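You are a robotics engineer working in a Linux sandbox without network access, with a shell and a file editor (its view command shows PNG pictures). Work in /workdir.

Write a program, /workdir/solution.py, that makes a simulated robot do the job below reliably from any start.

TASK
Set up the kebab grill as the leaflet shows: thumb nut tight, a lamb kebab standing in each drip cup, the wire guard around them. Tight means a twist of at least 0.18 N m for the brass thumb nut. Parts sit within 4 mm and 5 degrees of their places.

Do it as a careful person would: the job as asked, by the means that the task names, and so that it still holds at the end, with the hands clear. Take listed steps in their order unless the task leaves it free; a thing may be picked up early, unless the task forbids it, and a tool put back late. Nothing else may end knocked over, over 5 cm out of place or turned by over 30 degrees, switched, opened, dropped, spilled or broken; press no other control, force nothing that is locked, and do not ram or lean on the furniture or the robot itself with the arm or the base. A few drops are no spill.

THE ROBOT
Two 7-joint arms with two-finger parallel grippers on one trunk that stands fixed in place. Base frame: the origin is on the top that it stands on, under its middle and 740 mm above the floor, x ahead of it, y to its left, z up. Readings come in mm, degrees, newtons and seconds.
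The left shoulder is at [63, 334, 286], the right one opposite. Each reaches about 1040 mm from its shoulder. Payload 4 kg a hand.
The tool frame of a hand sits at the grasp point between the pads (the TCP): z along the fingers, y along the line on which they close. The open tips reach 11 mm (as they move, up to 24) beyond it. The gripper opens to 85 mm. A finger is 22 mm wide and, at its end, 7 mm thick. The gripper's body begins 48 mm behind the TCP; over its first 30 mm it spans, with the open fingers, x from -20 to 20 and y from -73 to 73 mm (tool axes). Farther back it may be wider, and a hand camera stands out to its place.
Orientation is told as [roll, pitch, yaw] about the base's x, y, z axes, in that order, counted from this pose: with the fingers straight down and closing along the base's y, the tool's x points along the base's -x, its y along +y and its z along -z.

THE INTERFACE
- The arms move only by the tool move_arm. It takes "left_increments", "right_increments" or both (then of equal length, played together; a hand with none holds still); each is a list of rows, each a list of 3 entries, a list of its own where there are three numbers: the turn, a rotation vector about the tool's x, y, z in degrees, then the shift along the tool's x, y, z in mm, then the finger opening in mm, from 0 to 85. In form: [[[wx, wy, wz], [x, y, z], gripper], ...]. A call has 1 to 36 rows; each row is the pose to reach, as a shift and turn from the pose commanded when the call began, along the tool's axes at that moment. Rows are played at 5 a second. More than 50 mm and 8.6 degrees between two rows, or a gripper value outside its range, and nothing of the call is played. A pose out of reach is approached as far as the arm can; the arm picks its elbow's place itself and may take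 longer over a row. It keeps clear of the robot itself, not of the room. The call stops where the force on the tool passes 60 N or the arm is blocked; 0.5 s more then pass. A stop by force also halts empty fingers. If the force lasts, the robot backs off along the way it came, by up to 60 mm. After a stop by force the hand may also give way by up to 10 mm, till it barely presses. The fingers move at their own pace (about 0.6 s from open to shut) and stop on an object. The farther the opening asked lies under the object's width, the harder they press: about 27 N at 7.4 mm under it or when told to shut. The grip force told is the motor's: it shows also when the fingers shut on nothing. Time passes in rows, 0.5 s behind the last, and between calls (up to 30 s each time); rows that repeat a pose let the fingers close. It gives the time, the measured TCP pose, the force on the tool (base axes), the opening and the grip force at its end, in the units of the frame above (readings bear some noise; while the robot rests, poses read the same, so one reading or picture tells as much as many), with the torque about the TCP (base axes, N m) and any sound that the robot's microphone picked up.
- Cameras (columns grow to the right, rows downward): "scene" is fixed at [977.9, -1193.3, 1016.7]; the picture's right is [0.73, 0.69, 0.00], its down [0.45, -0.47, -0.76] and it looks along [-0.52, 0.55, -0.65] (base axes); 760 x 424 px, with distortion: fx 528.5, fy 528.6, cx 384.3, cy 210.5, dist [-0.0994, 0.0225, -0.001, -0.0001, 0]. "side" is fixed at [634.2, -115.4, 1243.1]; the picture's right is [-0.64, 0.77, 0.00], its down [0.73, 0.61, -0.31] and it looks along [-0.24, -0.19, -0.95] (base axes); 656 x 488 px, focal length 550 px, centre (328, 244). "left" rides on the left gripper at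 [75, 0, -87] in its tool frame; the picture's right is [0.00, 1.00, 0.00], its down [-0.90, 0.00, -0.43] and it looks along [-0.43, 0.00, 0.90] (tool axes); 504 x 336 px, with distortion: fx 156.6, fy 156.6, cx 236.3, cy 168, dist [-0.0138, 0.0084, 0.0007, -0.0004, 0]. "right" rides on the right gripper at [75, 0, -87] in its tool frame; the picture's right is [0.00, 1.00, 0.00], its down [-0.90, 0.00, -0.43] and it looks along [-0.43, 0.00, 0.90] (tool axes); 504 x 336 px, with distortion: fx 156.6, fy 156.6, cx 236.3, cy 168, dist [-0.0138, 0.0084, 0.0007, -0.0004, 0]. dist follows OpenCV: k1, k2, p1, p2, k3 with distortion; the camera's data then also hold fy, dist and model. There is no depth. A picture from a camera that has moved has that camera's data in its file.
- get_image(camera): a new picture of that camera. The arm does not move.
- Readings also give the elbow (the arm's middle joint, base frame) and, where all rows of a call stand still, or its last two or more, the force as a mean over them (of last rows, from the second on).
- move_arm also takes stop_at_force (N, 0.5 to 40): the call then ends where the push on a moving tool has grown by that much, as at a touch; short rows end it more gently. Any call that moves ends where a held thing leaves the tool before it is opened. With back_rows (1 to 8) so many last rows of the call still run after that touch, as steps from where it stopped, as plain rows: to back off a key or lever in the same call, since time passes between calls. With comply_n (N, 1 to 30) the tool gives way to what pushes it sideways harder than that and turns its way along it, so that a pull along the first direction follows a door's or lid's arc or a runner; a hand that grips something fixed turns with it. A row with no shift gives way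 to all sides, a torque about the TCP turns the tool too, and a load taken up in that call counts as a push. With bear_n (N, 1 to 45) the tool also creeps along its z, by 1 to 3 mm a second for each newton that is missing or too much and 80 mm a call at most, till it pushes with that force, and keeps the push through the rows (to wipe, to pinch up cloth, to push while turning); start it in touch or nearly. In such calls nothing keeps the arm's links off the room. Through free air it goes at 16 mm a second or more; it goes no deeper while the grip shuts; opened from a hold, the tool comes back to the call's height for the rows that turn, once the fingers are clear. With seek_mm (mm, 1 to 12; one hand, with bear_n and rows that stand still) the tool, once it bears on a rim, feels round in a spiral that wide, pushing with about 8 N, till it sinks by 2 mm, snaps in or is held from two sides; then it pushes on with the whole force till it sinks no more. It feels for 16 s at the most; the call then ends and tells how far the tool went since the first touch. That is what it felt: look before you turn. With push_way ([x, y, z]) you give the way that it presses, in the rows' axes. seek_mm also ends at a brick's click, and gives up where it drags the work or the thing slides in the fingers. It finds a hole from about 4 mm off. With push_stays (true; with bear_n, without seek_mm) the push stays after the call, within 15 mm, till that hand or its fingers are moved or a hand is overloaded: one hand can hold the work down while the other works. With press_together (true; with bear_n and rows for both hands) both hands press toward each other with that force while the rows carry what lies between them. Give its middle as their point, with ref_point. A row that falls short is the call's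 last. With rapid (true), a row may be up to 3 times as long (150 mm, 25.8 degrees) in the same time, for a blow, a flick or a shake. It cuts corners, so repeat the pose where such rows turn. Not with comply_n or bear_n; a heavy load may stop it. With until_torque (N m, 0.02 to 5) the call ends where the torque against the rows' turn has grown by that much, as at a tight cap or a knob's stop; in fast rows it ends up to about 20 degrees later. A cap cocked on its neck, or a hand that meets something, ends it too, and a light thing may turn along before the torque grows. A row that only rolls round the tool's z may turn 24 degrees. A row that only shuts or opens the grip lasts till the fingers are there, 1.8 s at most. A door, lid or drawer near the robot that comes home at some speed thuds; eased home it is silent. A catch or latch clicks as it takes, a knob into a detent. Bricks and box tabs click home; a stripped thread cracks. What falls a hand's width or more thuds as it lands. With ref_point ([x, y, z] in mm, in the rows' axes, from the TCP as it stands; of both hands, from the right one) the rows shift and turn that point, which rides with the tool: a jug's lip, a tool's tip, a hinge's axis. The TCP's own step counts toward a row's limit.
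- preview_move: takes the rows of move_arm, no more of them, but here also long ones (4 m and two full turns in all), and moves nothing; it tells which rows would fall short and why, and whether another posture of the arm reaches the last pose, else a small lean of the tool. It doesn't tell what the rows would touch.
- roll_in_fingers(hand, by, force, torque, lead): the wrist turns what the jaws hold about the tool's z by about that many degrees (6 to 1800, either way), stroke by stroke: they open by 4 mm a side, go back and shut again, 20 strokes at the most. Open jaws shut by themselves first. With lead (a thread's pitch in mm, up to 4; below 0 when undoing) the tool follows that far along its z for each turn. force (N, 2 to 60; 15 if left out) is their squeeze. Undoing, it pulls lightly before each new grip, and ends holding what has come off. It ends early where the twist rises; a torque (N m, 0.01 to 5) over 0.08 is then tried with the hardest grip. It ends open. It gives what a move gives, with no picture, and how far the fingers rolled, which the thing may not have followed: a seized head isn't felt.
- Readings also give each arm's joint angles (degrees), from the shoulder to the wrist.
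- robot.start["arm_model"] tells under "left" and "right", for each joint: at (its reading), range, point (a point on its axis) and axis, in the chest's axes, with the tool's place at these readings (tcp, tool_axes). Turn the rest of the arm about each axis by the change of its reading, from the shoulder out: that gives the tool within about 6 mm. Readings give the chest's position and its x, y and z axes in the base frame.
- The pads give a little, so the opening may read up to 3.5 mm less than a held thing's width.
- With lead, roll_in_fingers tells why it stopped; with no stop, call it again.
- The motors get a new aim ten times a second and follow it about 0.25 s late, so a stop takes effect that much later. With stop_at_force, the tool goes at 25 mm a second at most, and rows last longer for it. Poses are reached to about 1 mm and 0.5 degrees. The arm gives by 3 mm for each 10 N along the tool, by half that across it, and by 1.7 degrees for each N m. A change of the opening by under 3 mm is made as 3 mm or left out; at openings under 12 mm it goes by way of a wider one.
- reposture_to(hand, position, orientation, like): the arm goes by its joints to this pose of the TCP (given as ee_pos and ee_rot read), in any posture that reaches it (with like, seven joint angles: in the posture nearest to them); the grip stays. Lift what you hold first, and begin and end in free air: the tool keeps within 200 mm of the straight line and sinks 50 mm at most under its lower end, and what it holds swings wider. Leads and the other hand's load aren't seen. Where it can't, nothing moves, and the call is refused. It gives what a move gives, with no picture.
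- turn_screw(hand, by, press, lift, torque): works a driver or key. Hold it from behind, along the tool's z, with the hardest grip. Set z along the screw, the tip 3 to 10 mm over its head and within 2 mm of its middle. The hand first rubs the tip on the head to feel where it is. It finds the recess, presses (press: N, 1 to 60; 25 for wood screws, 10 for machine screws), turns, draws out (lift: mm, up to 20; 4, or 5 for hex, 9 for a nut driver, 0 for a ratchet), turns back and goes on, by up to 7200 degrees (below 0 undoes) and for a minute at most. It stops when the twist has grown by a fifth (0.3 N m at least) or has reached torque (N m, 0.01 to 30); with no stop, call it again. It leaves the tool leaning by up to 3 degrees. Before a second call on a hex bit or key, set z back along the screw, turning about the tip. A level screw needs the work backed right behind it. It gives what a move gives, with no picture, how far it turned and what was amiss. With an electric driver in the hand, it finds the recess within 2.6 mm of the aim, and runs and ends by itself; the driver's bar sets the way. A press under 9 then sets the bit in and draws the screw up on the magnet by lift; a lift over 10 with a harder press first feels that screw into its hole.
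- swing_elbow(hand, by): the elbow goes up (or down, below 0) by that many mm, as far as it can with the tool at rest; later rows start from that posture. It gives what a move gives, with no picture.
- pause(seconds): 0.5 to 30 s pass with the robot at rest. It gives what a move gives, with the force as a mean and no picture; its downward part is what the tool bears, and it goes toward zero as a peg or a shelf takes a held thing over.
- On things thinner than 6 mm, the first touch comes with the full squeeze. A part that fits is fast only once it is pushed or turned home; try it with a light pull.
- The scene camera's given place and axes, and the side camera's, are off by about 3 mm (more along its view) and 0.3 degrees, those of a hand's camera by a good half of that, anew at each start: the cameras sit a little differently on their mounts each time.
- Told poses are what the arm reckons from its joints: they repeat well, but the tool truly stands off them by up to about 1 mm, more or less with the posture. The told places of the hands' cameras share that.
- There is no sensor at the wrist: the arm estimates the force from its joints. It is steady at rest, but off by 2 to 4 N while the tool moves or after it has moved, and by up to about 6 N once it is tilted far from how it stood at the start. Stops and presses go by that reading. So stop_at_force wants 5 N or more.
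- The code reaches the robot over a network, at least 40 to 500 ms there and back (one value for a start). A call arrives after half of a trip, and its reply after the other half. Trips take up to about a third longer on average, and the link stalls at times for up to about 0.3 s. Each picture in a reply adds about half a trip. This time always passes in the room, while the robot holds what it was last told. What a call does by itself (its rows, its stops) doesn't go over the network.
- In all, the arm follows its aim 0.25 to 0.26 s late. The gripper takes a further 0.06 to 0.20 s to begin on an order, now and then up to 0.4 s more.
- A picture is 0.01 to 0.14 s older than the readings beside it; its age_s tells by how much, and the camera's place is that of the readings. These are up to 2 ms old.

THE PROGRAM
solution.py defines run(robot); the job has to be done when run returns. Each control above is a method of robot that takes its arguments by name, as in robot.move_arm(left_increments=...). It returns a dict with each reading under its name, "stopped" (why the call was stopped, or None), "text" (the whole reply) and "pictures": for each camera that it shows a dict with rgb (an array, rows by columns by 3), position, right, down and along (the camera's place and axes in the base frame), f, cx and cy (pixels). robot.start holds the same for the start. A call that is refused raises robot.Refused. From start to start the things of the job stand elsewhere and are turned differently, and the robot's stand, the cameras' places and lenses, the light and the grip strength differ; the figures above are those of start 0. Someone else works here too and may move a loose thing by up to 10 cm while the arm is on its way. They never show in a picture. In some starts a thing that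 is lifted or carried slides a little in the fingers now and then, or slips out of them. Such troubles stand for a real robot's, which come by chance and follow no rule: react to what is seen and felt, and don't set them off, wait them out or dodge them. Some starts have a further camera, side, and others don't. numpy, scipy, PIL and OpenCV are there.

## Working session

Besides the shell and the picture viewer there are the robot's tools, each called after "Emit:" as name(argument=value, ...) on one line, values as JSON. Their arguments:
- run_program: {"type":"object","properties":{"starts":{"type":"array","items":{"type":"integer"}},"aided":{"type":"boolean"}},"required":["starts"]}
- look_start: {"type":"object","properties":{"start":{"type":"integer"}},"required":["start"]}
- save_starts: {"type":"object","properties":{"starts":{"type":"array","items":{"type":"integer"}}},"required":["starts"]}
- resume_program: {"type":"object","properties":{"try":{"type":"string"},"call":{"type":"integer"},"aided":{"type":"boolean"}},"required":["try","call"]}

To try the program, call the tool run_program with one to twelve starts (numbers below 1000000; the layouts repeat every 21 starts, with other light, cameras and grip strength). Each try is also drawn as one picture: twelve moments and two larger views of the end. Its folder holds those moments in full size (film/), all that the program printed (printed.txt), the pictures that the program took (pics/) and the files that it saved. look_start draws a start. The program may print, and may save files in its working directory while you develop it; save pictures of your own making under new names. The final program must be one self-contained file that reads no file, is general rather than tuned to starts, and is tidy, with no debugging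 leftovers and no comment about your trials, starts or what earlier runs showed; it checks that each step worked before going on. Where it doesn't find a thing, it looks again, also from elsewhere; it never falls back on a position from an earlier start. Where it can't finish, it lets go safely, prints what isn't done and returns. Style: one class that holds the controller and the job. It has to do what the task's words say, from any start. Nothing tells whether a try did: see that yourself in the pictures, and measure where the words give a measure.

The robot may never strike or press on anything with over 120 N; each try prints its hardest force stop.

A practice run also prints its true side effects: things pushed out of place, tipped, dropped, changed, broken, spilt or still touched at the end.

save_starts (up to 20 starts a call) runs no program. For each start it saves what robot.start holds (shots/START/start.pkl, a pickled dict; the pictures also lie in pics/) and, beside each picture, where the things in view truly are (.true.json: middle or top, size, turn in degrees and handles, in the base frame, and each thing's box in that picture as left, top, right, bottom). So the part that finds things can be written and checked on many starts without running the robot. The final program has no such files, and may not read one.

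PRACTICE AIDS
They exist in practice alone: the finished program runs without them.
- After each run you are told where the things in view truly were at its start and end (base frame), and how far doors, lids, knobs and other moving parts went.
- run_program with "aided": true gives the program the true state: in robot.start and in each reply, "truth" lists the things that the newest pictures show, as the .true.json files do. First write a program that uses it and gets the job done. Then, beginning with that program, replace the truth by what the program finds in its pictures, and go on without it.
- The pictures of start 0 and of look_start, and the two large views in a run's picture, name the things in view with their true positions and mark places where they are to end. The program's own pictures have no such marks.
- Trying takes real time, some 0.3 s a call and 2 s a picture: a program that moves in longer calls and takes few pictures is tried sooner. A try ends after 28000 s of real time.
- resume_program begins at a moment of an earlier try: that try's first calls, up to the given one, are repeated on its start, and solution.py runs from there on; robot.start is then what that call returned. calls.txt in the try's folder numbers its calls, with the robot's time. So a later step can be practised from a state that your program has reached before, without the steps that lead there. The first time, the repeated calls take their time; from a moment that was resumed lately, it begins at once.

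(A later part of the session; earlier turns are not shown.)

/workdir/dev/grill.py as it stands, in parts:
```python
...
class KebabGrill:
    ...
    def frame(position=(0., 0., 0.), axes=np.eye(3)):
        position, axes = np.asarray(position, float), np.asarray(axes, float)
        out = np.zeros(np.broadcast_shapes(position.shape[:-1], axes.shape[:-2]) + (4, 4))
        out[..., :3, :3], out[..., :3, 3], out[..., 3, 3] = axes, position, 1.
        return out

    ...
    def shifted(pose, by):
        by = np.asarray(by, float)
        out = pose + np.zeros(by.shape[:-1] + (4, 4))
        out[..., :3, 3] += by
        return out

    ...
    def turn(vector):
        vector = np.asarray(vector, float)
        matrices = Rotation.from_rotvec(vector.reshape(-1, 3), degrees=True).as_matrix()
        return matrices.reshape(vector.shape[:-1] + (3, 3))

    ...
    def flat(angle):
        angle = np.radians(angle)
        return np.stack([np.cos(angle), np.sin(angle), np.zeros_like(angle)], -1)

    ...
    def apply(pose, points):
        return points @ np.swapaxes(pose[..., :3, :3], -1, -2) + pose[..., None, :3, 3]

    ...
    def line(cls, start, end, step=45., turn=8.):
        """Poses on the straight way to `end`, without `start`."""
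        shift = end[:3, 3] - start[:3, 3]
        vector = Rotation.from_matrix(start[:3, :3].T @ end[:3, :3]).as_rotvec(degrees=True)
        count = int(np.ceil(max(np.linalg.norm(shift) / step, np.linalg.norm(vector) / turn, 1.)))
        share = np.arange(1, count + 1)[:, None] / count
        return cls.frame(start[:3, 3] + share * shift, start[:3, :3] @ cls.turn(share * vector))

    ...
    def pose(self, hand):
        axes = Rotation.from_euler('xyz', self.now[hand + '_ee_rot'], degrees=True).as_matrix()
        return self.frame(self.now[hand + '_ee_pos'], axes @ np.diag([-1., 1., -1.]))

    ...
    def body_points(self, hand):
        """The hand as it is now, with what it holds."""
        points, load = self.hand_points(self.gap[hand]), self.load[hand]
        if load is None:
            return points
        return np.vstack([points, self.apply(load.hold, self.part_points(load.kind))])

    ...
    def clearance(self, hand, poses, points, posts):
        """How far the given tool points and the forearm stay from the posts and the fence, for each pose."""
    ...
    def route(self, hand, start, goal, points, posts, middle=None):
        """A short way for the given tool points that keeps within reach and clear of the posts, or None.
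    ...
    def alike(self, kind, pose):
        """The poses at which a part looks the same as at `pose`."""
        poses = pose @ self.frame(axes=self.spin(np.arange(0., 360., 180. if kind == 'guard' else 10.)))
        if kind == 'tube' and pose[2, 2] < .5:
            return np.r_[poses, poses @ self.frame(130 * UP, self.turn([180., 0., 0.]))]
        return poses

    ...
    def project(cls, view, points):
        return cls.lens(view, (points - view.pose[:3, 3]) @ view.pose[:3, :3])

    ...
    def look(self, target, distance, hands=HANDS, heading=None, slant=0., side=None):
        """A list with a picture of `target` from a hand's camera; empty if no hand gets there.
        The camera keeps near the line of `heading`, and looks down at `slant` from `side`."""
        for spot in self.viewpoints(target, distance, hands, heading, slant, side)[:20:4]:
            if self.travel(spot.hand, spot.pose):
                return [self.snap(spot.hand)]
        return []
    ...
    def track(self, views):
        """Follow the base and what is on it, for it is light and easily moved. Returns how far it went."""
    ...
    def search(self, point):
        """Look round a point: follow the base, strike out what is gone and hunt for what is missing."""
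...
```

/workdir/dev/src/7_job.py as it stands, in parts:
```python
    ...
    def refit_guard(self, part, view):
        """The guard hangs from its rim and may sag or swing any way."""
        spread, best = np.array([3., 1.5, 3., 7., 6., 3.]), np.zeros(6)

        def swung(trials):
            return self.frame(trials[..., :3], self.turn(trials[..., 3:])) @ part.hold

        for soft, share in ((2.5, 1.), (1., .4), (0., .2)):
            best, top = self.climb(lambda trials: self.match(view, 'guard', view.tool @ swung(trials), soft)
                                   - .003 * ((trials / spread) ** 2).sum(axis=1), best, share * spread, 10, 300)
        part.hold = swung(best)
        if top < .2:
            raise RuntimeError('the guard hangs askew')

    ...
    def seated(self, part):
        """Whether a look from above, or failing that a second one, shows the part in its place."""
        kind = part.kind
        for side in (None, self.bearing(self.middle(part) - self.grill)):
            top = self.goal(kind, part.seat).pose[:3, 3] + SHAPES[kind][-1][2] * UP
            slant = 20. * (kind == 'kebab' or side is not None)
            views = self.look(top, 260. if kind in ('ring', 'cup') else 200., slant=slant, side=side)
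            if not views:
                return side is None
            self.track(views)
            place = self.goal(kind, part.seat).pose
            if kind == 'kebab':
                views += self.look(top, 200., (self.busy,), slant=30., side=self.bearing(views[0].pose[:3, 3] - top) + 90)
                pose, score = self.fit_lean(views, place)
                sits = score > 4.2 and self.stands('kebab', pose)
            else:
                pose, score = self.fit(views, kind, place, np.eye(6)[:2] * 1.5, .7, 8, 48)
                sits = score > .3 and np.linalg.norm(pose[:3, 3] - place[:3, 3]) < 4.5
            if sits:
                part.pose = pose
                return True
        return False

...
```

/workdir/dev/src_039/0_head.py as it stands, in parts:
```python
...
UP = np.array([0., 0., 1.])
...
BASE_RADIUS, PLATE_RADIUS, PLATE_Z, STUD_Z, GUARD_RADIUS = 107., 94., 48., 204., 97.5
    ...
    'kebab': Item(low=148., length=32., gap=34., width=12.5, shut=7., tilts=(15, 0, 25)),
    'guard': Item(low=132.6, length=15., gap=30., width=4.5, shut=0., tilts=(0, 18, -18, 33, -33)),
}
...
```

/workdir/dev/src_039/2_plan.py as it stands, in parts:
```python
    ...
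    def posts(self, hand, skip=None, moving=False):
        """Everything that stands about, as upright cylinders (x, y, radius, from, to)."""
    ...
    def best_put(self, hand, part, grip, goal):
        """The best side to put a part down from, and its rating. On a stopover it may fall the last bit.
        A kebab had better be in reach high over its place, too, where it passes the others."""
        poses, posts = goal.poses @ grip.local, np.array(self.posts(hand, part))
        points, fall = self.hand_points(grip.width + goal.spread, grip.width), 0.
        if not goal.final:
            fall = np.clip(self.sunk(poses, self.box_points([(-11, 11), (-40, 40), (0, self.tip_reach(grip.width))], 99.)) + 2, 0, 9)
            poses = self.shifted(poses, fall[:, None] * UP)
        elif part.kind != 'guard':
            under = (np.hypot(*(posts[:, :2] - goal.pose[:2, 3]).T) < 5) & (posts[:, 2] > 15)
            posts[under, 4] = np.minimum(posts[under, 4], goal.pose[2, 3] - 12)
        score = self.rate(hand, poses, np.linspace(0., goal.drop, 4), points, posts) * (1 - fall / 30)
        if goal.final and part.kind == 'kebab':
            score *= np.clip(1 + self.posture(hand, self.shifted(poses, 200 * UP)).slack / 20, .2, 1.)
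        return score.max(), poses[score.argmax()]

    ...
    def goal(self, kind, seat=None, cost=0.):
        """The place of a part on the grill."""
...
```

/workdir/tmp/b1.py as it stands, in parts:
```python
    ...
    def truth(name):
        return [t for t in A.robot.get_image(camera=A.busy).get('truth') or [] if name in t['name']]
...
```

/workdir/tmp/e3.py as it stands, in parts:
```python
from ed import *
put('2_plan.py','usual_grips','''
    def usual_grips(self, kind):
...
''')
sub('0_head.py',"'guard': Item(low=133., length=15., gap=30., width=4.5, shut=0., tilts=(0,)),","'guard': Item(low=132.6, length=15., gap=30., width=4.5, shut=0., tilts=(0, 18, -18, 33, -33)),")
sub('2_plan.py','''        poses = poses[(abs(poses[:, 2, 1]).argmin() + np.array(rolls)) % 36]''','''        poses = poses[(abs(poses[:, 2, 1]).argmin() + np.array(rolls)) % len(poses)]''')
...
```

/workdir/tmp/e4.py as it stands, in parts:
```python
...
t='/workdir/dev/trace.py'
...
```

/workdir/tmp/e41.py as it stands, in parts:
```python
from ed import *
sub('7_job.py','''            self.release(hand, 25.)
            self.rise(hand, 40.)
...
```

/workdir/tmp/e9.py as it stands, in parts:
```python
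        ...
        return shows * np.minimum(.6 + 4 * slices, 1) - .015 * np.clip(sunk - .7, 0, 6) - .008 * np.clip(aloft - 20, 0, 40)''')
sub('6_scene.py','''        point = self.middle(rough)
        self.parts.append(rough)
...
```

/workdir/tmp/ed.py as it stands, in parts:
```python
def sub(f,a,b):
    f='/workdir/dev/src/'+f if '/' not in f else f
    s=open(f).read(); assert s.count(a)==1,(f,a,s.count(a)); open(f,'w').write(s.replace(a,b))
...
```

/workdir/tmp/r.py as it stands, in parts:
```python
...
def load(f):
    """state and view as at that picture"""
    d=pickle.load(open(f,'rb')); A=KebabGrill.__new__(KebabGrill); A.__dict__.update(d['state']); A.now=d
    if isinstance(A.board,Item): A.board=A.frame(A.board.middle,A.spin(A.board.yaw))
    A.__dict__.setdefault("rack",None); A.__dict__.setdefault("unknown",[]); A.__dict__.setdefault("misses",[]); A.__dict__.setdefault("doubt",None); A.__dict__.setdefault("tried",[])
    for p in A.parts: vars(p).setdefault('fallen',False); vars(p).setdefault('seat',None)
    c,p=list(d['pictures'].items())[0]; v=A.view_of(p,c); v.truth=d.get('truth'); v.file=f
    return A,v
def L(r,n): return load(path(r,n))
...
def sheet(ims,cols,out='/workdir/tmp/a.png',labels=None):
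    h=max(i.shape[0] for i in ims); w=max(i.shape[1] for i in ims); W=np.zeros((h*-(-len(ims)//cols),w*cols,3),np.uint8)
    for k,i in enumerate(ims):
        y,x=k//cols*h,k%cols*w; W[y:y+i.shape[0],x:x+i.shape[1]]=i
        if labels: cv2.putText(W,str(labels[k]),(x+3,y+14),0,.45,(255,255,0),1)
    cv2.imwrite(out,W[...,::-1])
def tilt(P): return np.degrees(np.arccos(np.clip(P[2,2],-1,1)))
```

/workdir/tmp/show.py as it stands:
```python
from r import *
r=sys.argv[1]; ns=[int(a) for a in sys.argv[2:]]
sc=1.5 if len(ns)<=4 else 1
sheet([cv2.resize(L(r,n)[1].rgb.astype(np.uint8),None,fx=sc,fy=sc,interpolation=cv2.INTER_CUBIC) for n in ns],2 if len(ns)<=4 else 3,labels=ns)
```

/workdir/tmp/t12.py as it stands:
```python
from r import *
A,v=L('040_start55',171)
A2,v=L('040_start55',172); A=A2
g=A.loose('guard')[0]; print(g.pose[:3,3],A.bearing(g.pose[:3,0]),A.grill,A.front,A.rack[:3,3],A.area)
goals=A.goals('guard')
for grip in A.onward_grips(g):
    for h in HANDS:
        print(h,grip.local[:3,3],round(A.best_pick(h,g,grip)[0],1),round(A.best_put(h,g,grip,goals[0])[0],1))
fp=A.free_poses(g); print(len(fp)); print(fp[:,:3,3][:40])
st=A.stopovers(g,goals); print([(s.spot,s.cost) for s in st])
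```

```bash
cd /workdir/tmp; cat > e.py <<'E'
from ed import *
sub('0_head.py',"'guard': Item(low=132.6, length=15.,","'guard': Item(low=120., length=28.,")
sub('2_plan.py',"""        elif part.kind != 'guard':
            under = (np.hypot(*(posts[:, :2] - goal.pose[:2, 3]).T) < 5) & (posts[:, 2] > 15)
""","""        else:
            apart = np.hypot(*(posts[:, :2] - goal.pose[:2, 3]).T)
            under = apart < PLATE_RADIUS if part.kind == 'guard' else (apart < 5) & (posts[:, 2] > 15)
""")
sub('7_job.py',"""        if top < .2:
            raise RuntimeError('the guard hangs askew')""","""        if top < .2 or abs(part.hold[1, 2]) > .11:
            raise RuntimeError('the guard hangs askew')""")
sub('7_job.py',"""                sits = score > .3 and np.linalg.norm(pose[:3, 3] - place[:3, 3]) < 4.5""",
"""                sits = score > (.5 if kind == 'cup' else .3) and np.linalg.norm(pose[:3, 3] - place[:3, 3]) < 4.5""")
sub('6_scene.py',"""        self.track(views)
        for part in sorted(""","""        if self.track(views) > 3:
            self.track(self.look(self.grill + PLATE_Z * UP, 340., heading=0.))
        for part in sorted(""")
E
python e.py; cd ..; python dev/build.py; cd tmp; python t12.py; grep -h 'seated.*cup' ../runs/039*/log.txt ../runs/040*/log.txt | grep -v NOT | awk -F'[' '{print $NF}' | sort -n | head -20 | tr '\n' ' '
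```

```text
[372.1  87.    0.7] 0.9991226971090583 [ 345.7 -300.7    0. ] 0.6520688235255896 [ 394.4 -104.7   -0. ] (np.float64(190.0), np.float64(-860.0), np.float64(260.0))
left [ 42.3 -87.8 143.8] 14.8 -96.8
right [ 42.3 -87.8 143.8] -42.0 14.5
left [ 42.3 -87.8 143.8] 15.0 -96.8
right [ 42.3 -87.8 143.8] 14.7 14.5
left [ 76.2  60.8 143.8] 14.9 -62.7
right [ 76.2  60.8 143.8] 14.9 14.5
left [ 76.2  60.8 143.8] 14.9 -62.7
right [ 76.2  60.8 143.8] 14.5 -57.9
left [ -0.   97.5 143.8] 14.9 -81.3
right [ -0.   97.5 143.8] 9.0 -13.6
left [  0.   97.5 143.8] 15.0 -81.3
right [  0.   97.5 143.8] 15.0 -13.6
left [-76.2  60.8 143.8] 15.0 -116.9
right [-76.2  60.8 143.8] -11.3 -52.0
left [-76.2  60.8 143.8] 15.0 -116.9
right [-76.2  60.8 143.8] -10.8 14.4
left [-42.3 -87.8 143.8] 14.9 -128.4
right [-42.3 -87.8 143.8] 14.6 14.4
left [-42.3 -87.8 143.8] 14.9 -128.4
right [-42.3 -87.8 143.8] 14.9 14.5
18
[[380.  80.   0.]
 [330.  80.   0.]
 [280.  80.   0.]
 [230.  80.   0.]
 [430.  80.   0.]
 [380. 130.   0.]
 [330. 130.   0.]
 [280. 130.   0.]
 [230. 130.   0.]
 [430. 130.   0.]
 [380. 180.   0.]
 [330. 180.   0.]
 [280. 180.   0.]
 [230. 180.   0.]
 [430. 180.   0.]
 [480.  80.   0.]
 [480. 130.   0.]
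 [480. 180.   0.]]
[(array([380.,  80.,   0.]), np.float64(-0.0059876083063077346)), (array([280.,  80.,   0.]), np.float64(0.49401239169369227)), (array([380., 180.,   0.]), np.float64(2.9112432522523393)), (array([280., 180.,   0.]), np.float64(1.4942913482069864)), (array([480.,  80.,   0.]), np.float64(1.9940123916936923))]
33.]  33.]  35.]  35.]  35.]  37.]  39.]  41.]  42.]  54.]  78.]  82.]  83.]  84.]  84.]  84.]  84.]  84.]  85.]  85.]  
```

```bash
cd /workdir/runs; grep -v 'no way' 040_start60/log.txt | awk -F'[[|]' '$2>1500' | cut -c1-210 | head -90; cat 040_start60/printed.txt
```

```text
[1507|244] hold 153 foot moved [ 3.2  1.1 -1.1] turned [-0.3  1.1  0.1] 13 score 24 
[1507|244] hole 153 [ 3.5 -0.5 10. ]
[1507|244] take ok op 13.3 F [-0.8, -2.9, -0.1] stop 
[1510|246] hold 154 foot moved [ 0.9 -0.8  2.9] turned [ 0.1 -0.1 -0. ] 21 score 24 
[1510|246] track 154 [ 244.4 -239.7    0. ] -2.5 went 1.7 
[1522|246] lower height 0.2 op 13.3 F [1.4, -3.3, 0.8] stop stopped in row 6 (left hand) 
[1522|247] hold 155 foot moved [-0.4 -0.8  0.1] turned [ 0.2 -0.2 -0.1] 17 score 24 
[1528|247] track 156 [ 244.1 -239.1    0. ] -3.1 went 1.3 
[1533|248] lean 1.7 score 10.6 
[1533|248] seated 157 kebab[ 233.8 -172.1   58. ]/2 [0. 0. 0.] [48.] 
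[1533|269] == choose kebab[261.1 -78.   10. ]/0 seat 0 right score 16.1 lean 15>15 
[1566|269] examine [158] kebab[258.6 -73.6  10. ]/0 moved [-2.5  4.5  0. ] [71.]
[1567|269] examine [158, 159] kebab[259.1 -73.4  10. ]/0 moved [0.5 0.1 0. ] [70. 69.]
[1579|270] hold 160 foot moved [ 4.2  1.2 -1.3] turned [-0.3  1.5  0.1] 21 score 33 
[1579|270] hole 160 [ 4.5 -3.5 10. ]
[1579|270] take ok op 13.3 F [0.5, -0.2, -2.0] stop 
[1583|272] hold 161 foot moved [ 0.7  0.2 -0.1] turned [-0.1  0.3  0. ] 8 score 32 
[1583|272] track 161 [ 245.2 -239.3    0. ] -2.5 went 1.8 
[1595|272] lower height -0.0 op 13.3 F [0.5, -0.4, 0.6] stop stopped in row 7 (right hand 
[1595|273] hold 162 foot moved [-0.5 -0.2  0.2] turned [ 0.  -0.2 -0. ] 9 score 34 
[1600|273] track 163 [ 244.7 -239.2    0. ] -2.6 went 0.6 
[1605|274] lean 0.5 score 11.9 
[1605|274] seated 164 kebab[ 312.8 -241.8   58. ]/0 [0. 0. 0.] [67.] 
[1605|293] !! choose raised RuntimeError('no hand gets a grip on a kebab')
[1649|294] track 165 [ 244.  -238.8    0. ] -2.7 went 0.9 
[1653|294] track 169 [ 245.8 -239.8    0. ] -2.6 went 2.1 
[1656|295] lean 3.6 score 6.6 
[1656|295] seated 170 kebab[ 227.4 -306.2   58. ]/4 [0. 0. 0.] [19.] 
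[1658|295] track 171 [ 244.1 -239.     0. ] -2.5 went 2.1 
[1662|296] lean 3.2 score 10.3 
[1662|296] seated 172 kebab[ 183.8 -207.5   58. ]/3 [0. 0. 0.] [65.] 
[1662|298] anyhow 172 3 kebab[ 227.7 -121.    13. ]/89 mid [ 317.7 -123.5   13.8] 0.62
[1692|301] anyhow 175 3 kebab[ 227.8 -121.4   12.8]/90 mid [ 317.7 -123.4   12.6] 0.60
[1692|301] -- search [ 316.9 -125.1   16.7] 175 fallen ['kebab[ 227.8 -121.4   12.8]/90'] missing []
[1692|318] !! choose raised RuntimeError('no hand gets a grip on a kebab')
[1725|319] track 176 [ 243.8 -238.8    0. ] -2.6 went 0.4 
[1729|320] track 180 [ 245.6 -239.7    0. ] -2.7 went 2.1 
[1732|320] lean 3.5 score 7.0 
[1732|320] seated 181 kebab[ 227.1 -306.1   58. ]/4 [0. 0. 0.] [29.] 
[1735|321] track 182 [ 243.5 -238.7    0. ] -2.5 went 2.6 
[1739|321] lean 3.1 score 10.3 
[1739|321] seated 183 kebab[ 183.2 -207.2   58. ]/3 [0. 0. 0.] [64.] 
[1739|324] anyhow 183 3 kebab[ 228.2 -120.9   11.5]/88 mid [ 318.1 -122.9   14.4] 0.62
[1767|327] anyhow 186 3 kebab[ 227.9 -120.9   13.5]/90 mid [ 317.8 -123.3   12.9] 0.60
[1767|327] -- search [ 317.7 -123.4   12.6] 186 fallen ['kebab[ 227.9 -120.9   13.5]/90'] missing []
[1787|328] track 187 [ 245.  -239.3    0. ] -2.6 went 1.7 
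[1787|328] -- search [ 243.5 -238.7    0. ] 190 fallen ['kebab[ 227.9 -120.9   13.5]/90'] missing []
[1787|347] == choose kebab[ 227.9 -120.9   13.5]/90 RELAY kebab[ 216.5 -460.    23.5]/90 right score 8.8 lean 27>15 ODD w12
[1808|347] examine [191] kebab[ 228.4 -121.4   13.5]/90 moved [ 0.5 -0.5  0. ] [68.]
[1811|347] examine [191, 192] kebab[ 229.2 -119.9   13.5]/90 moved [0.8 1.5 0. ] [66. 32.]
[1823|348] hold 193 foot moved [0. 0. 0.] turned [0. 0. 0.] -3 score 4 !! WEAK
[1823|348] take ok op 13.3 F [2.0, -1.5, -2.2] stop 
[1839|349] -- set_down 193 kebab[ 218.1 -459.4   28.3]/90
[1848|350] track 194 [ 244.9 -240.2    0. ] -2.8 went 1.1 
[1853|350] track 198 [ 244.3 -238.7    0. ] -2.5 went 1.9 
[1857|351] lean 1.9 score 12.8 
[1857|351] seated 199 kebab[ 233.4 -171.9   58. ]/2 [0. 0. 0.] [29.] 
[1861|351] track 200 [ 245.3 -239.4    0. ] -2.6 went 1.3 
[1864|352] lean 2.4 score 0.4 !! WEAK
[1871|352] track 202 [ 245.3 -239.8    0. ] -2.8 went 0.7 
[1876|353] lean 1.7 score 0.3 !! WEAK
[1876|353] seated 203 kebab[ 313.4 -242.7   58. ]/0 [0. 0. 0.] [-5.] !! NOT SEATED
[1876|353] -- gone kebab[ 313.4 -242.7   58. ]/0 [2. 4.]
[1879|353] track 204 [ 244.7 -239.3    0. ] -2.8 went 0.9 
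[1879|353] seated 204 cup[ 315.1 -243.    48. ]/0 [ 2.4 -0.3  0. ] [35.] 
[1879|356] anyhow 204 4 kebab[ 216.8 -462.4   19.7]/89 mid [ 306.8 -462.8   20.6] 0.67
[1879|357] anyhow 204 3 kebab[ 408.7 -266.1    7. ]/83 mid [ 395.2 -354.3   18.7] 0.65
[1879|359] anyhow 204 4 kebab[ 216.8 -462.5   19.2]/89 mid [ 306.8 -462.8   20.2] 0.67
[1879|360] anyhow 204 2 kebab[ 171.9 -709.2  179.3]/151 mid [ 130.5 -723.4  100.6] 0.06
[1906|363] anyhow 207 3 kebab[ 216.7 -463.    21.9]/91 mid [ 306.7 -463.    21. ] 0.71
[1929|366] anyhow 210 3 kebab[ 409.  -265.9    8.5]/84 mid [ 395.6 -354.4   17.7] 0.59
[1929|366] -- search [ 308.1 -459.5   27.7] 210 fallen ['kebab[ 216.7 -463.    21.9]/91', 'kebab[ 409.  -265.9    8.5]/84'] missing []
[1929|373] == choose kebab[ 216.7 -463.    21.9]/91 RELAY kebab[ 320.1 -446.4   26. ]/90 right score 1.4 lean 16>18 ODD w27
[1944|374] examine [211] kebab[ 217.3 -463.2   21.9]/91 moved [ 0.6 -0.2  0. ] [76.]
[1946|374] examine [211, 212] kebab[ 217.3 -462.7   21.9]/91 moved [-0.   0.4  0. ] [76. 62.]
[1957|374] hold 213 foot moved [0. 0. 0.] turned [0. 0. 0.] 58 score 1 !! WEAK
[1957|374] take ok op 24.4 F [0.7, -0.1, -1.9] stop 
[1970|374] -- set_down 213 kebab[ 319.5 -446.6   25. ]/91
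[1982|375] track 214 [ 244.6 -239.6    0. ] -2.7 went 0.5 
[1988|375] track 218 [ 244.4 -239.     0. ] -2.7 went 0.7 
[1992|376] lean 3.3 score 9.0 
[1992|376] seated 219 kebab[ 184.2 -207.3   58. ]/3 [0. 0. 0.] [28.] 
[1995|376] track 220 [ 244.5 -239.8    0. ] -2.6 went 1.0 
[1995|376] seated 220 cup[ 314.2 -244.2   48. ]/0 [ 1.8 -1.3  0. ] [33.] 
[1997|376] track 221 [ 244.5 -239.6    0. ] -2.5 went 0.3 
[1997|376] seated 221 cup[ 289.7 -190.    48. ]/0 [ 0.5 -1.6  0. ] [87.] 
[1997|378] anyhow 221 3 kebab[ 105.1 -775.4  173.7]/147 mid [  86.  -820.9   98.4] 0.11
[1997|380] anyhow 221 4 kebab[ 295.1 -243.9  113.2]/121 mid [ 283.7 -320.4   67.1] 0.21
[1997|381] anyhow 221 4 kebab[ 318.1 -445.1   20.1]/90 mid [ 254.7 -508.9   20.5] 0.60
[1997|383] anyhow 221 4 kebab[ 289.6 -231.8   95.8]/117 mid [ 286.  -311.9   54.9] 0.24
PLAN {'nut': 1, 'kebab': 1, 'guard': 1}
DROP nut [ 255. -567.   55.] t 293
DROP kebab [208. -85.  70.] t 976
TIME CAP
```

```bash
cd /workdir/runs/040_start60; head -3 calls.txt | cut -c1-300; awk '{ if ($0 ~ /18[123][0-9]\./) print }' calls.txt | cut -c1-200 | head -40; cd ../../tmp; python show.py 040_start60 191 192 193 194
```

```text
1 0.9 s move_arm
2 1.7 s move_arm
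3 6.3 s move_arm
809 1810.6 s move_arm
810 1810.8 s get_image
811 1813.4 s move_arm
812 1814.3 s move_arm
813 1815.2 s move_arm
814 1816.0 s move_arm
815 1818.1 s move_arm
816 1819.4 s move_arm
817 1821.3 s move_arm
818 1822.8 s move_arm
819 1823.0 s get_image
820 1828.1 s move_arm
821 1831.0 s move_arm
822 1833.7 s move_arm
823 1835.8 s move_arm
824 1837.5 s move_arm
825 1838.7 s move_arm
```

View /workdir/tmp/a.png

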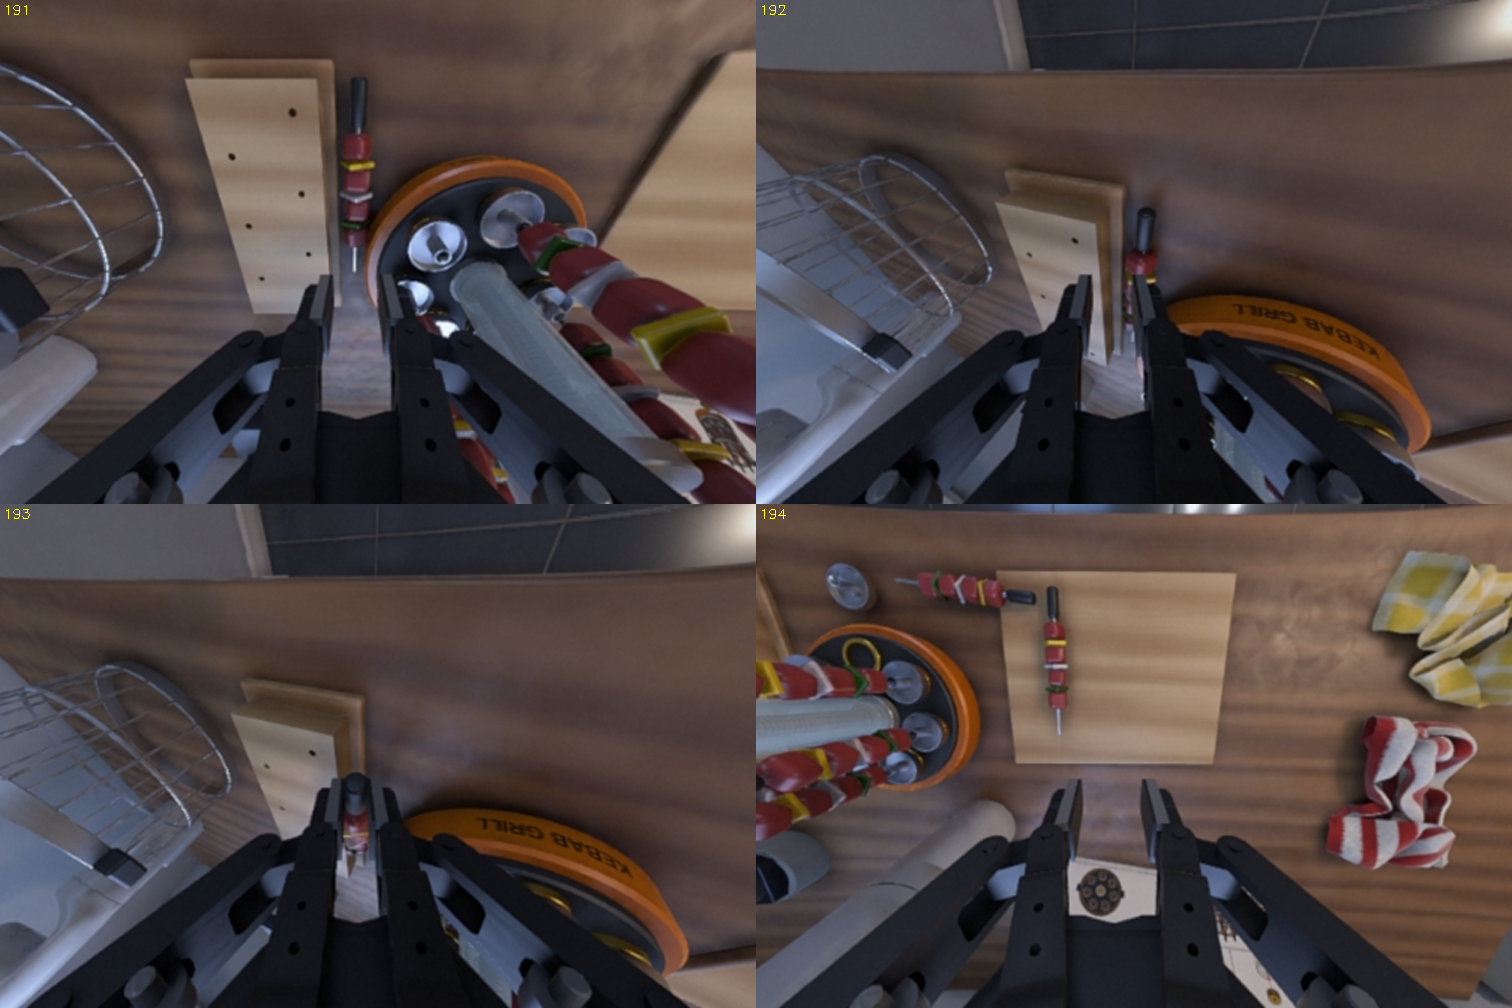

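```bash
cd /workdir/tmp; cat > t13.py <<'E'
from r import *
A,v=L('040_start60',193)
h='right'; p=A.load[h]; print(p.hold, A.aim[h])
A2,_=L('040_start60',192)
import time
part=[q for q in A2.parts if q.fallen and not q.placed][0]
A3,_=L('040_start60',190); 
part=[q for q in A3.parts if q.fallen and not q.placed]
print(part)
# reconstruct put: kebab at (216.5,-460,23.5) heading +x
pose=p.pose.copy(); 
A4,_=L('040_start60',194)
k=p.grip
best=None
for P in A.alike('kebab',A.frame([216.5,-460,23.5],A.turn([0,90,0]))):
    T=P@k.local
    if best is None or abs(np.degrees(np.arccos(-T[2,2]))-15)<best[0]: best=(abs(np.degrees(np.arccos(-T[2,2]))-15),T)
goal=A.shifted(best[1],45*UP); print(goal)
mid=p.hold@[0,0,90,1.]
pts=A.body_points(h); posts=A.posts(h,moving=True)
print('room',A.clearance(h,np.array([A.aim[h],goal]),pts,posts))
W=A.route(h,A.aim[h],goal,pts,posts,mid)
print(W[:,:3,3]); print(A.clearance(h,W,pts,posts))
F=np.vstack([A.line(a,b,4.,1.) for a,b in zip([A.aim[h],*W],W)])
fine=np.vstack([pts,A.apply(p.hold,np.arange(0,180,4.)[:,None]*UP)])
c=A.clearance(h,F,fine,posts); print(c.min(),F[c.argmin()][:3,3],(F[c.argmin()]@p.hold)[:3,3])
E
python t13.py
```

```text
[[   0.3    0.     1.  -158.1]
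 [   0.    -1.     0.     0. ]
 [   1.     0.    -0.3   64.2]
 [   0.     0.     0.     1. ]] [[   1.    -0.    -0.3  397.7]
 [   0.1   -0.9    0.4 -134.1]
 [  -0.2   -0.4   -0.9   87. ]
 [   0.     0.     0.     1. ]]
[namespace(kind='kebab', pose=array([[  -0. ,    0. ,    1. ,  227.9],
       [   0.2,    1. ,   -0. , -120.9],
       [  -1. ,    0.2,   -0. ,   13.5],
       [   0. ,    0. ,    0. ,    1. ]]), score=np.float64(0.6007769689460507), placed=False, fallen=True, seat=None)]
[[   1.     0.    -0.3  386.3]
 [   0.    -1.     0.  -460. ]
 [  -0.3    0.    -1.    90.2]
 [   0.     0.     0.     1. ]]
room [15.4 60. ]
[[ 397.7 -134.1  130.8]
 [ 397.7 -134.1  174.7]
 [ 397.7 -134.1  218.5]
 [ 397.7 -134.1  262.3]
 [ 397.7 -134.1  306.2]
 [ 397.7 -134.1  350. ]
 [ 396.8 -167.   350. ]
 [ 396.  -200.7  350. ]
 [ 395.4 -234.7  350. ]
 [ 395.1 -268.9  350. ]
 [ 395.  -302.8  350. ]
 [ 395.1 -323.8  317.5]
 [ 395.2 -344.6  285. ]
 [ 395.5 -365.   252.6]
 [ 395.9 -385.   220.1]
 [ 396.3 -404.6  187.6]
 [ 396.8 -423.6  155.1]
 [ 395.5 -442.1  122.7]
 [ 386.3 -460.    90.2]
 [ 386.3 -460.    90.2]]
[33.6 35.4 35.4 39.6 48.8 60.  60.  60.  60.  60.  60.  31.1 28.1 39.3 60.  60.  60.  60.  60.  60. ]
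17.9619140625 [ 397.7 -134.1   91. ] [ 228.6 -120.6   72.8]
```

```bash
cd /workdir/tmp; cat > t14.py <<'E'
from r import *
ims=[]
for n in (191,192,193):
    A,v=L('040_start60',n)
    im=cv2.resize(v.rgb,None,fx=2.5,fy=2.5,interpolation=cv2.INTER_CUBIC).clip(0,255).astype(np.uint8)
    for p in A.parts:
        if p.placed and p.kind=='cup':
            for u in A.project(v,A.apply(p.pose,23.5*A.flat(np.arange(0,360,30.))+20*UP)):
                cv2.circle(im,tuple(np.round((u+.5)*2.5).astype(int).tolist()),2,(0,255,0) if p.seat==0 else (0,0,255),-1)
    ims.append(im[200:,500:])
    print(n,[(t['name'] if 'name' in t else t, ) for t in (v.truth or [])][:0], [(k,np.round(t['middle']).tolist()) for t in v.truth for k in [t.get('name',t.get('thing'))] if 'kebab' in k or 'cup' in k])
sheet(ims,2)
E
python t14.py
```

```text
Traceback (most recent call last):
  File "/workdir/tmp/t14.py", line 11, in <module>
    print(n,[(t['name'] if 'name' in t else t, ) for t in (v.truth or [])][:0], [(k,np.round(t['middle']).tolist()) for t in v.truth for k in [t.get('name',t.get('thing'))] if 'kebab' in k or 'cup' in k])
                                                                                             ~^^^^^^^^^^
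KeyError: 'middle'
```

View /workdir/tmp/a.png

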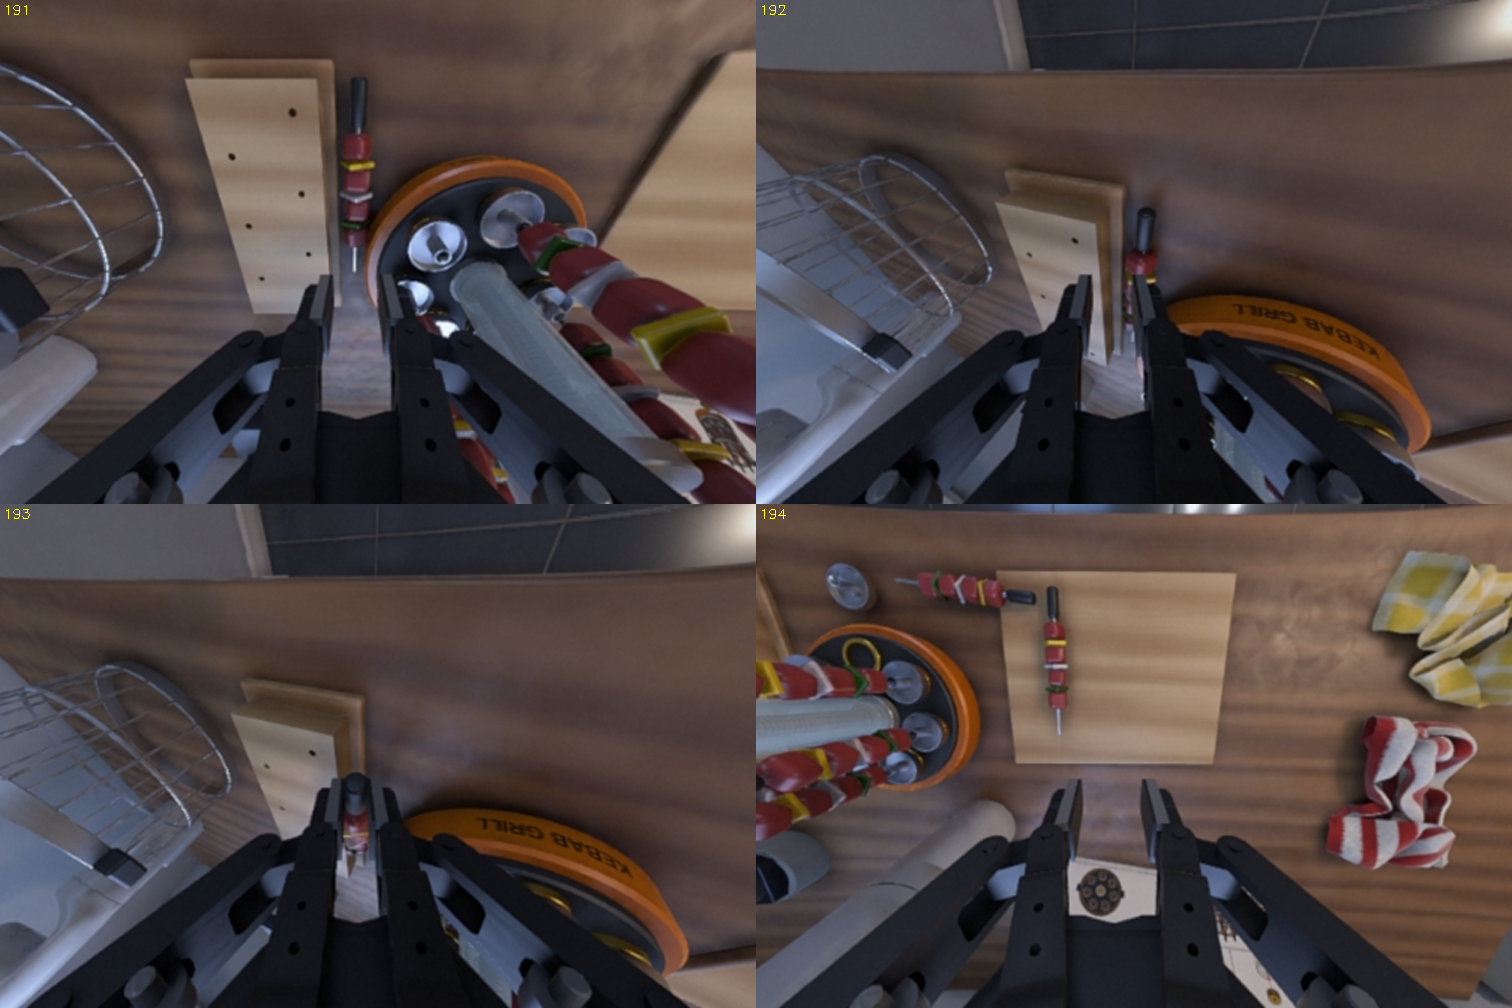

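```bash
cd /workdir/tmp; cat > t14.py <<'E'
from r import *
for n in (191,192,193,194):
    A,v=L('040_start60',n)
    if n==191: print(v.truth[0])
    print(n)
    for t in v.truth:
        k=[x for x in t.values() if isinstance(x,str)][0]
        if 'kebab' in k or 'cup' in k: print('   ',k,[np.round(x).tolist() for kk,x in t.items() if 'mid' in kk or 'cent' in kk or 'pos' in kk or 'size' in kk])
E
python t14.py
```

```text
{'name': 'orange grill base', 'centre': [245.0, -239.0, 102.0], 'size': [214.0, 214.0, 204.0], 'yaw': 88.0, 'tilt': 0, 'foot_top_z': [0.0, 204.0]}
191
    drip cup [[290.0, -189.0, 65.0], [47.0, 45.0, 34.0]]
    lamb kebab [[235.0, -175.0, 148.0], [27.0, 27.0, 180.0]]
    drip cup [[313.0, -241.0, 65.0], [47.0, 45.0, 34.0]]
    lamb kebab [[282.0, -291.0, 148.0], [27.0, 27.0, 180.0]]
    drip cup [[233.0, -172.0, 65.0], [47.0, 45.0, 34.0]]
    lamb kebab [[313.0, -241.0, 148.0], [27.0, 27.0, 180.0]]
    drip cup [[182.0, -266.0, 65.0], [47.0, 45.0, 34.0]]
    lamb kebab [[317.0, -123.0, 13.0], [27.0, 27.0, 180.0]]
    drip cup [[285.0, -295.0, 65.0], [47.0, 45.0, 34.0]]
    lamb kebab [[179.0, -208.0, 148.0], [27.0, 27.0, 180.0]]
    drip cup [[227.0, -306.0, 65.0], [47.0, 45.0, 34.0]]
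    lamb kebab [[222.0, -305.0, 148.0], [27.0, 27.0, 180.0]]
192
    drip cup [[290.0, -189.0, 65.0], [47.0, 45.0, 34.0]]
    lamb kebab [[235.0, -175.0, 148.0], [27.0, 27.0, 180.0]]
    drip cup [[313.0, -241.0, 65.0], [47.0, 45.0, 34.0]]
    lamb kebab [[282.0, -291.0, 148.0], [27.0, 27.0, 180.0]]
    drip cup [[233.0, -172.0, 65.0], [47.0, 45.0, 34.0]]
    lamb kebab [[313.0, -241.0, 148.0], [27.0, 27.0, 180.0]]
    drip cup [[182.0, -266.0, 65.0], [47.0, 45.0, 34.0]]
    lamb kebab [[317.0, -123.0, 13.0], [27.0, 27.0, 180.0]]
    drip cup [[285.0, -295.0, 65.0], [47.0, 45.0, 34.0]]
    lamb kebab [[179.0, -208.0, 148.0], [27.0, 27.0, 180.0]]
    drip cup [[227.0, -306.0, 65.0], [47.0, 45.0, 34.0]]
    lamb kebab [[222.0, -305.0, 148.0], [27.0, 27.0, 180.0]]
193
    drip cup [[290.0, -189.0, 65.0], [47.0, 45.0, 34.0]]
    lamb kebab [[235.0, -175.0, 148.0], [27.0, 27.0, 180.0]]
    drip cup [[313.0, -241.0, 65.0], [47.0, 45.0, 34.0]]
    lamb kebab [[282.0, -291.0, 148.0], [27.0, 27.0, 180.0]]
    drip cup [[233.0, -172.0, 65.0], [47.0, 45.0, 34.0]]
    lamb kebab [[312.0, -241.0, 148.0], [27.0, 27.0, 180.0]]
    drip cup [[182.0, -266.0, 65.0], [47.0, 45.0, 34.0]]
    lamb kebab [[321.0, -115.0, 47.0], [27.0, 27.0, 180.0]]
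    drip cup [[285.0, -295.0, 65.0], [47.0, 45.0, 34.0]]
    lamb kebab [[179.0, -208.0, 148.0], [27.0, 27.0, 180.0]]
    drip cup [[227.0, -306.0, 65.0], [47.0, 45.0, 34.0]]
    lamb kebab [[222.0, -305.0, 148.0], [27.0, 27.0, 180.0]]
194
    drip cup [[290.0, -189.0, 65.0], [47.0, 45.0, 34.0]]
    lamb kebab [[235.0, -175.0, 148.0], [27.0, 27.0, 180.0]]
    drip cup [[396.0, -216.0, 17.0], [47.0, 45.0, 34.0]]
    lamb kebab [[282.0, -291.0, 148.0], [27.0, 27.0, 180.0]]
    drip cup [[233.0, -172.0, 65.0], [47.0, 45.0, 34.0]]
    lamb kebab [[396.0, -354.0, 18.0], [27.0, 27.0, 180.0]]
    drip cup [[182.0, -266.0, 65.0], [47.0, 45.0, 34.0]]
    lamb kebab [[307.0, -462.0, 23.0], [27.0, 27.0, 180.0]]
    drip cup [[284.0, -295.0, 65.0], [47.0, 45.0, 34.0]]
    lamb kebab [[179.0, -208.0, 148.0], [27.0, 27.0, 180.0]]
    drip cup [[227.0, -306.0, 65.0], [47.0, 45.0, 34.0]]
    lamb kebab [[222.0, -305.0, 148.0], [27.0, 27.0, 180.0]]
```

```bash
cd /workdir/tmp; cat > t15.py <<'E'
from r import *
import re
for d in sorted(glob.glob('/workdir/runs/0[34][0-9]_start*')):
    if int(d.split('/')[-1][:3])<35: continue
    fs=sorted(glob.glob(d+'/*_kebab.pkl')+glob.glob(d+'/*sight*.pkl'))
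    prev=False
    for f in sorted(set(fs)):
        if not re.search('lift|sight',f): continue
        try: A,v=load(f)
        except Exception as e: continue
        p=A.load[v.camera]
        if not p or p.kind!='kebab' or not getattr(p.grip,'odd',0) or not v.truth: continue
        P=v.tool@p.hold; m=P[:3,3]+90*P[:3,2]
        C=np.array([t['centre'] for t in v.truth if t['name']=='lamb kebab']); c=C[np.linalg.norm(C-m,axis=1).argmin()]
        top=P[:3,3]+165*P[:3,2]; ax=(top-c)/np.linalg.norm(top-c)
        print(f[14:],'tilt',p.grip.tilt,'w',p.grip.width,'cost %.1f'%p.grip.cost,'F',A.now[v.camera+'_grasp_force'],'lean %.0f'%tilt(P),'err',(c-m).round(),'ang %.0f'%np.degrees(np.arccos(min(1,ax@P[:3,2]))), 'far' if np.linalg.norm(c-m)>60 else '')
E
python t15.py
```

```text
040_start24/095_lift_kebab.pkl tilt -45.0 w 12.5 cost 7.6 F 21.8 lean 90 err [-25. -90.  43.] ang 40 far
040_start24/096_sight_kebab.pkl tilt -45.0 w 12.5 cost 7.6 F 21.6 lean 0 err [-82.  71. -45.] ang 42 far
040_start29/084_lift_kebab.pkl tilt 90.0 w 27.0 cost 11.0 F 7.3 lean 90 err [-1. -0.  1.] ang 1 
040_start29/096_lift_kebab.pkl tilt 60.0 w 12.5 cost 6.2 F 28.0 lean 90 err [ 1. -1.  2.] ang 2 
040_start29/097_sight_kebab.pkl tilt 60.0 w 12.5 cost 6.2 F 27.5 lean 0 err [ 1.  0. -0.] ang 1 
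040_start43/097_lift_kebab.pkl tilt -105.0 w 27.0 cost 11.0 F 11.4 lean 110 err [-0.  0. -1.] ang 0 
040_start43/107_lift_kebab.pkl tilt -45.0 w 12.5 cost 7.8 F 14.9 lean 90 err [-0.  0.  1.] ang 1 
040_start43/108_sight_kebab.pkl tilt -45.0 w 12.5 cost 7.8 F 15.1 lean 0 err [ 1.  1. -0.] ang 1 
040_start44/117_lift_kebab.pkl tilt 120.0 w 27.0 cost 13.6 F 11.0 lean 92 err [1. 1. 5.] ang 3 
040_start44/127_lift_kebab.pkl tilt 45.0 w 12.5 cost 2.2 F 23.2 lean 90 err [-1. -1.  1.] ang 1 
040_start44/128_sight_kebab.pkl tilt 45.0 w 12.5 cost 2.2 F 23.7 lean 0 err [ 1. -0.  1.] ang 1 
040_start46/082_lift_kebab.pkl tilt 45.0 w 12.5 cost 0.8 F 21.8 lean 90 err [ 2.  1. -4.] ang 4 
040_start46/083_sight_kebab.pkl tilt 45.0 w 12.5 cost 0.8 F 21.2 lean 0 err [ 0. -2.  1.] ang 1 
040_start48/105_lift_kebab.pkl tilt -105.0 w 27.0 cost 11.0 F 6.6 lean 109 err [  35. -115.  -98.] ang 41 far
040_start48/116_lift_kebab.pkl tilt 52.5 w 12.5 cost 4.2 F 30.9 lean 91 err [-148.  239.   82.] ang 134 far
040_start48/117_sight_kebab.pkl tilt 52.5 w 12.5 cost 4.2 F 31.2 lean 1 err [  2. -61. -44.] ang 27 far
040_start49/114_lift_kebab.pkl tilt 60.0 w 12.5 cost 5.8 F 20.3 lean 90 err [ 1.  1. -0.] ang 1 
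040_start49/115_sight_kebab.pkl tilt 60.0 w 12.5 cost 5.8 F 19.3 lean 0 err [-0. -0.  1.] ang 0 
040_start51/096_lift_kebab.pkl tilt -45.0 w 12.5 cost 1.8 F 25.2 lean 91 err [-1.  2. -0.] ang 1 
040_start51/167_lift_kebab.pkl tilt 45.0 w 12.5 cost 1.6 F 26.0 lean 90 err [-1.  0. -0.] ang 0 
040_start51/168_sight_kebab.pkl tilt 45.0 w 12.5 cost 1.6 F 25.9 lean 0 err [-0. -0.  0.] ang 0 
040_start51/169_sight_kebab.pkl tilt 45.0 w 12.5 cost 1.6 F 26.4 lean 0 err [ 11. -22.   1.] ang 18 
040_start51/184_lift_kebab.pkl tilt 75.0 w 27.0 cost 11.0 F 15.2 lean 70 err [-1.  0. -1.] ang 1 
040_start51/196_lift_kebab.pkl tilt 45.0 w 12.5 cost 2.1 F 25.8 lean 91 err [-0. -0.  0.] ang 0 
040_start51/197_sight_kebab.pkl tilt 45.0 w 12.5 cost 2.1 F 26.2 lean 1 err [-1.  1.  1.] ang 1 
040_start54/164_lift_kebab.pkl tilt 60.0 w 27.0 cost 11.1 F 13.6 lean 70 err [1. 3. 1.] ang 1 
040_start54/176_lift_kebab.pkl tilt -37.5 w 12.5 cost 7.8 F 18.4 lean 91 err [2. 2. 1.] ang 1 
040_start54/177_sight_kebab.pkl tilt -37.5 w 12.5 cost 7.8 F 19.1 lean 1 err [-1.  0. -2.] ang 1 
040_start55/112_lift_kebab.pkl tilt 60.0 w 12.5 cost 5.5 F 19.5 lean 90 err [-1.  0. -2.] ang 1 
040_start55/113_sight_kebab.pkl tilt 60.0 w 12.5 cost 5.5 F 19.8 lean 0 err [-2. -1.  0.] ang 2 
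040_start55/114_sight_kebab.pkl tilt 60.0 w 12.5 cost 5.5 F 20.2 lean 0 err [1. 1. 0.] ang 1 
040_start60/193_lift_kebab.pkl tilt -75.0 w 12.5 cost 2.1 F 14.4 lean 90 err [  2.   8. -21.] ang 17 
040_start60/213_lift_kebab.pkl tilt -75.0 w 27.0 cost 11.2 F 8.0 lean 91 err [-0.  0.  1.] ang 1 
040_start60/227_lift_kebab.pkl tilt -37.5 w 12.5 cost 7.0 F 13.9 lean 84 err [-0. -0.  0.] ang 0 
040_start60/228_sight_kebab.pkl tilt -37.5 w 12.5 cost 7.0 F 14.3 lean 0 err [-0.  0.  0.] ang 0 
040_start60/230_sight_kebab.pkl tilt -37.5 w 12.5 cost 7.0 F 14.3 lean 0 err [-0. -0.  0.] ang 0 
040_start60/246_lift_kebab.pkl tilt -37.5 w 12.5 cost 9.5 F 14.8 lean 91 err [0. 1. 3.] ang 3 
040_start60/247_sight_kebab.pkl tilt -37.5 w 12.5 cost 9.5 F 14.1 lean 0 err [-2.  2. -1.] ang 2 
```

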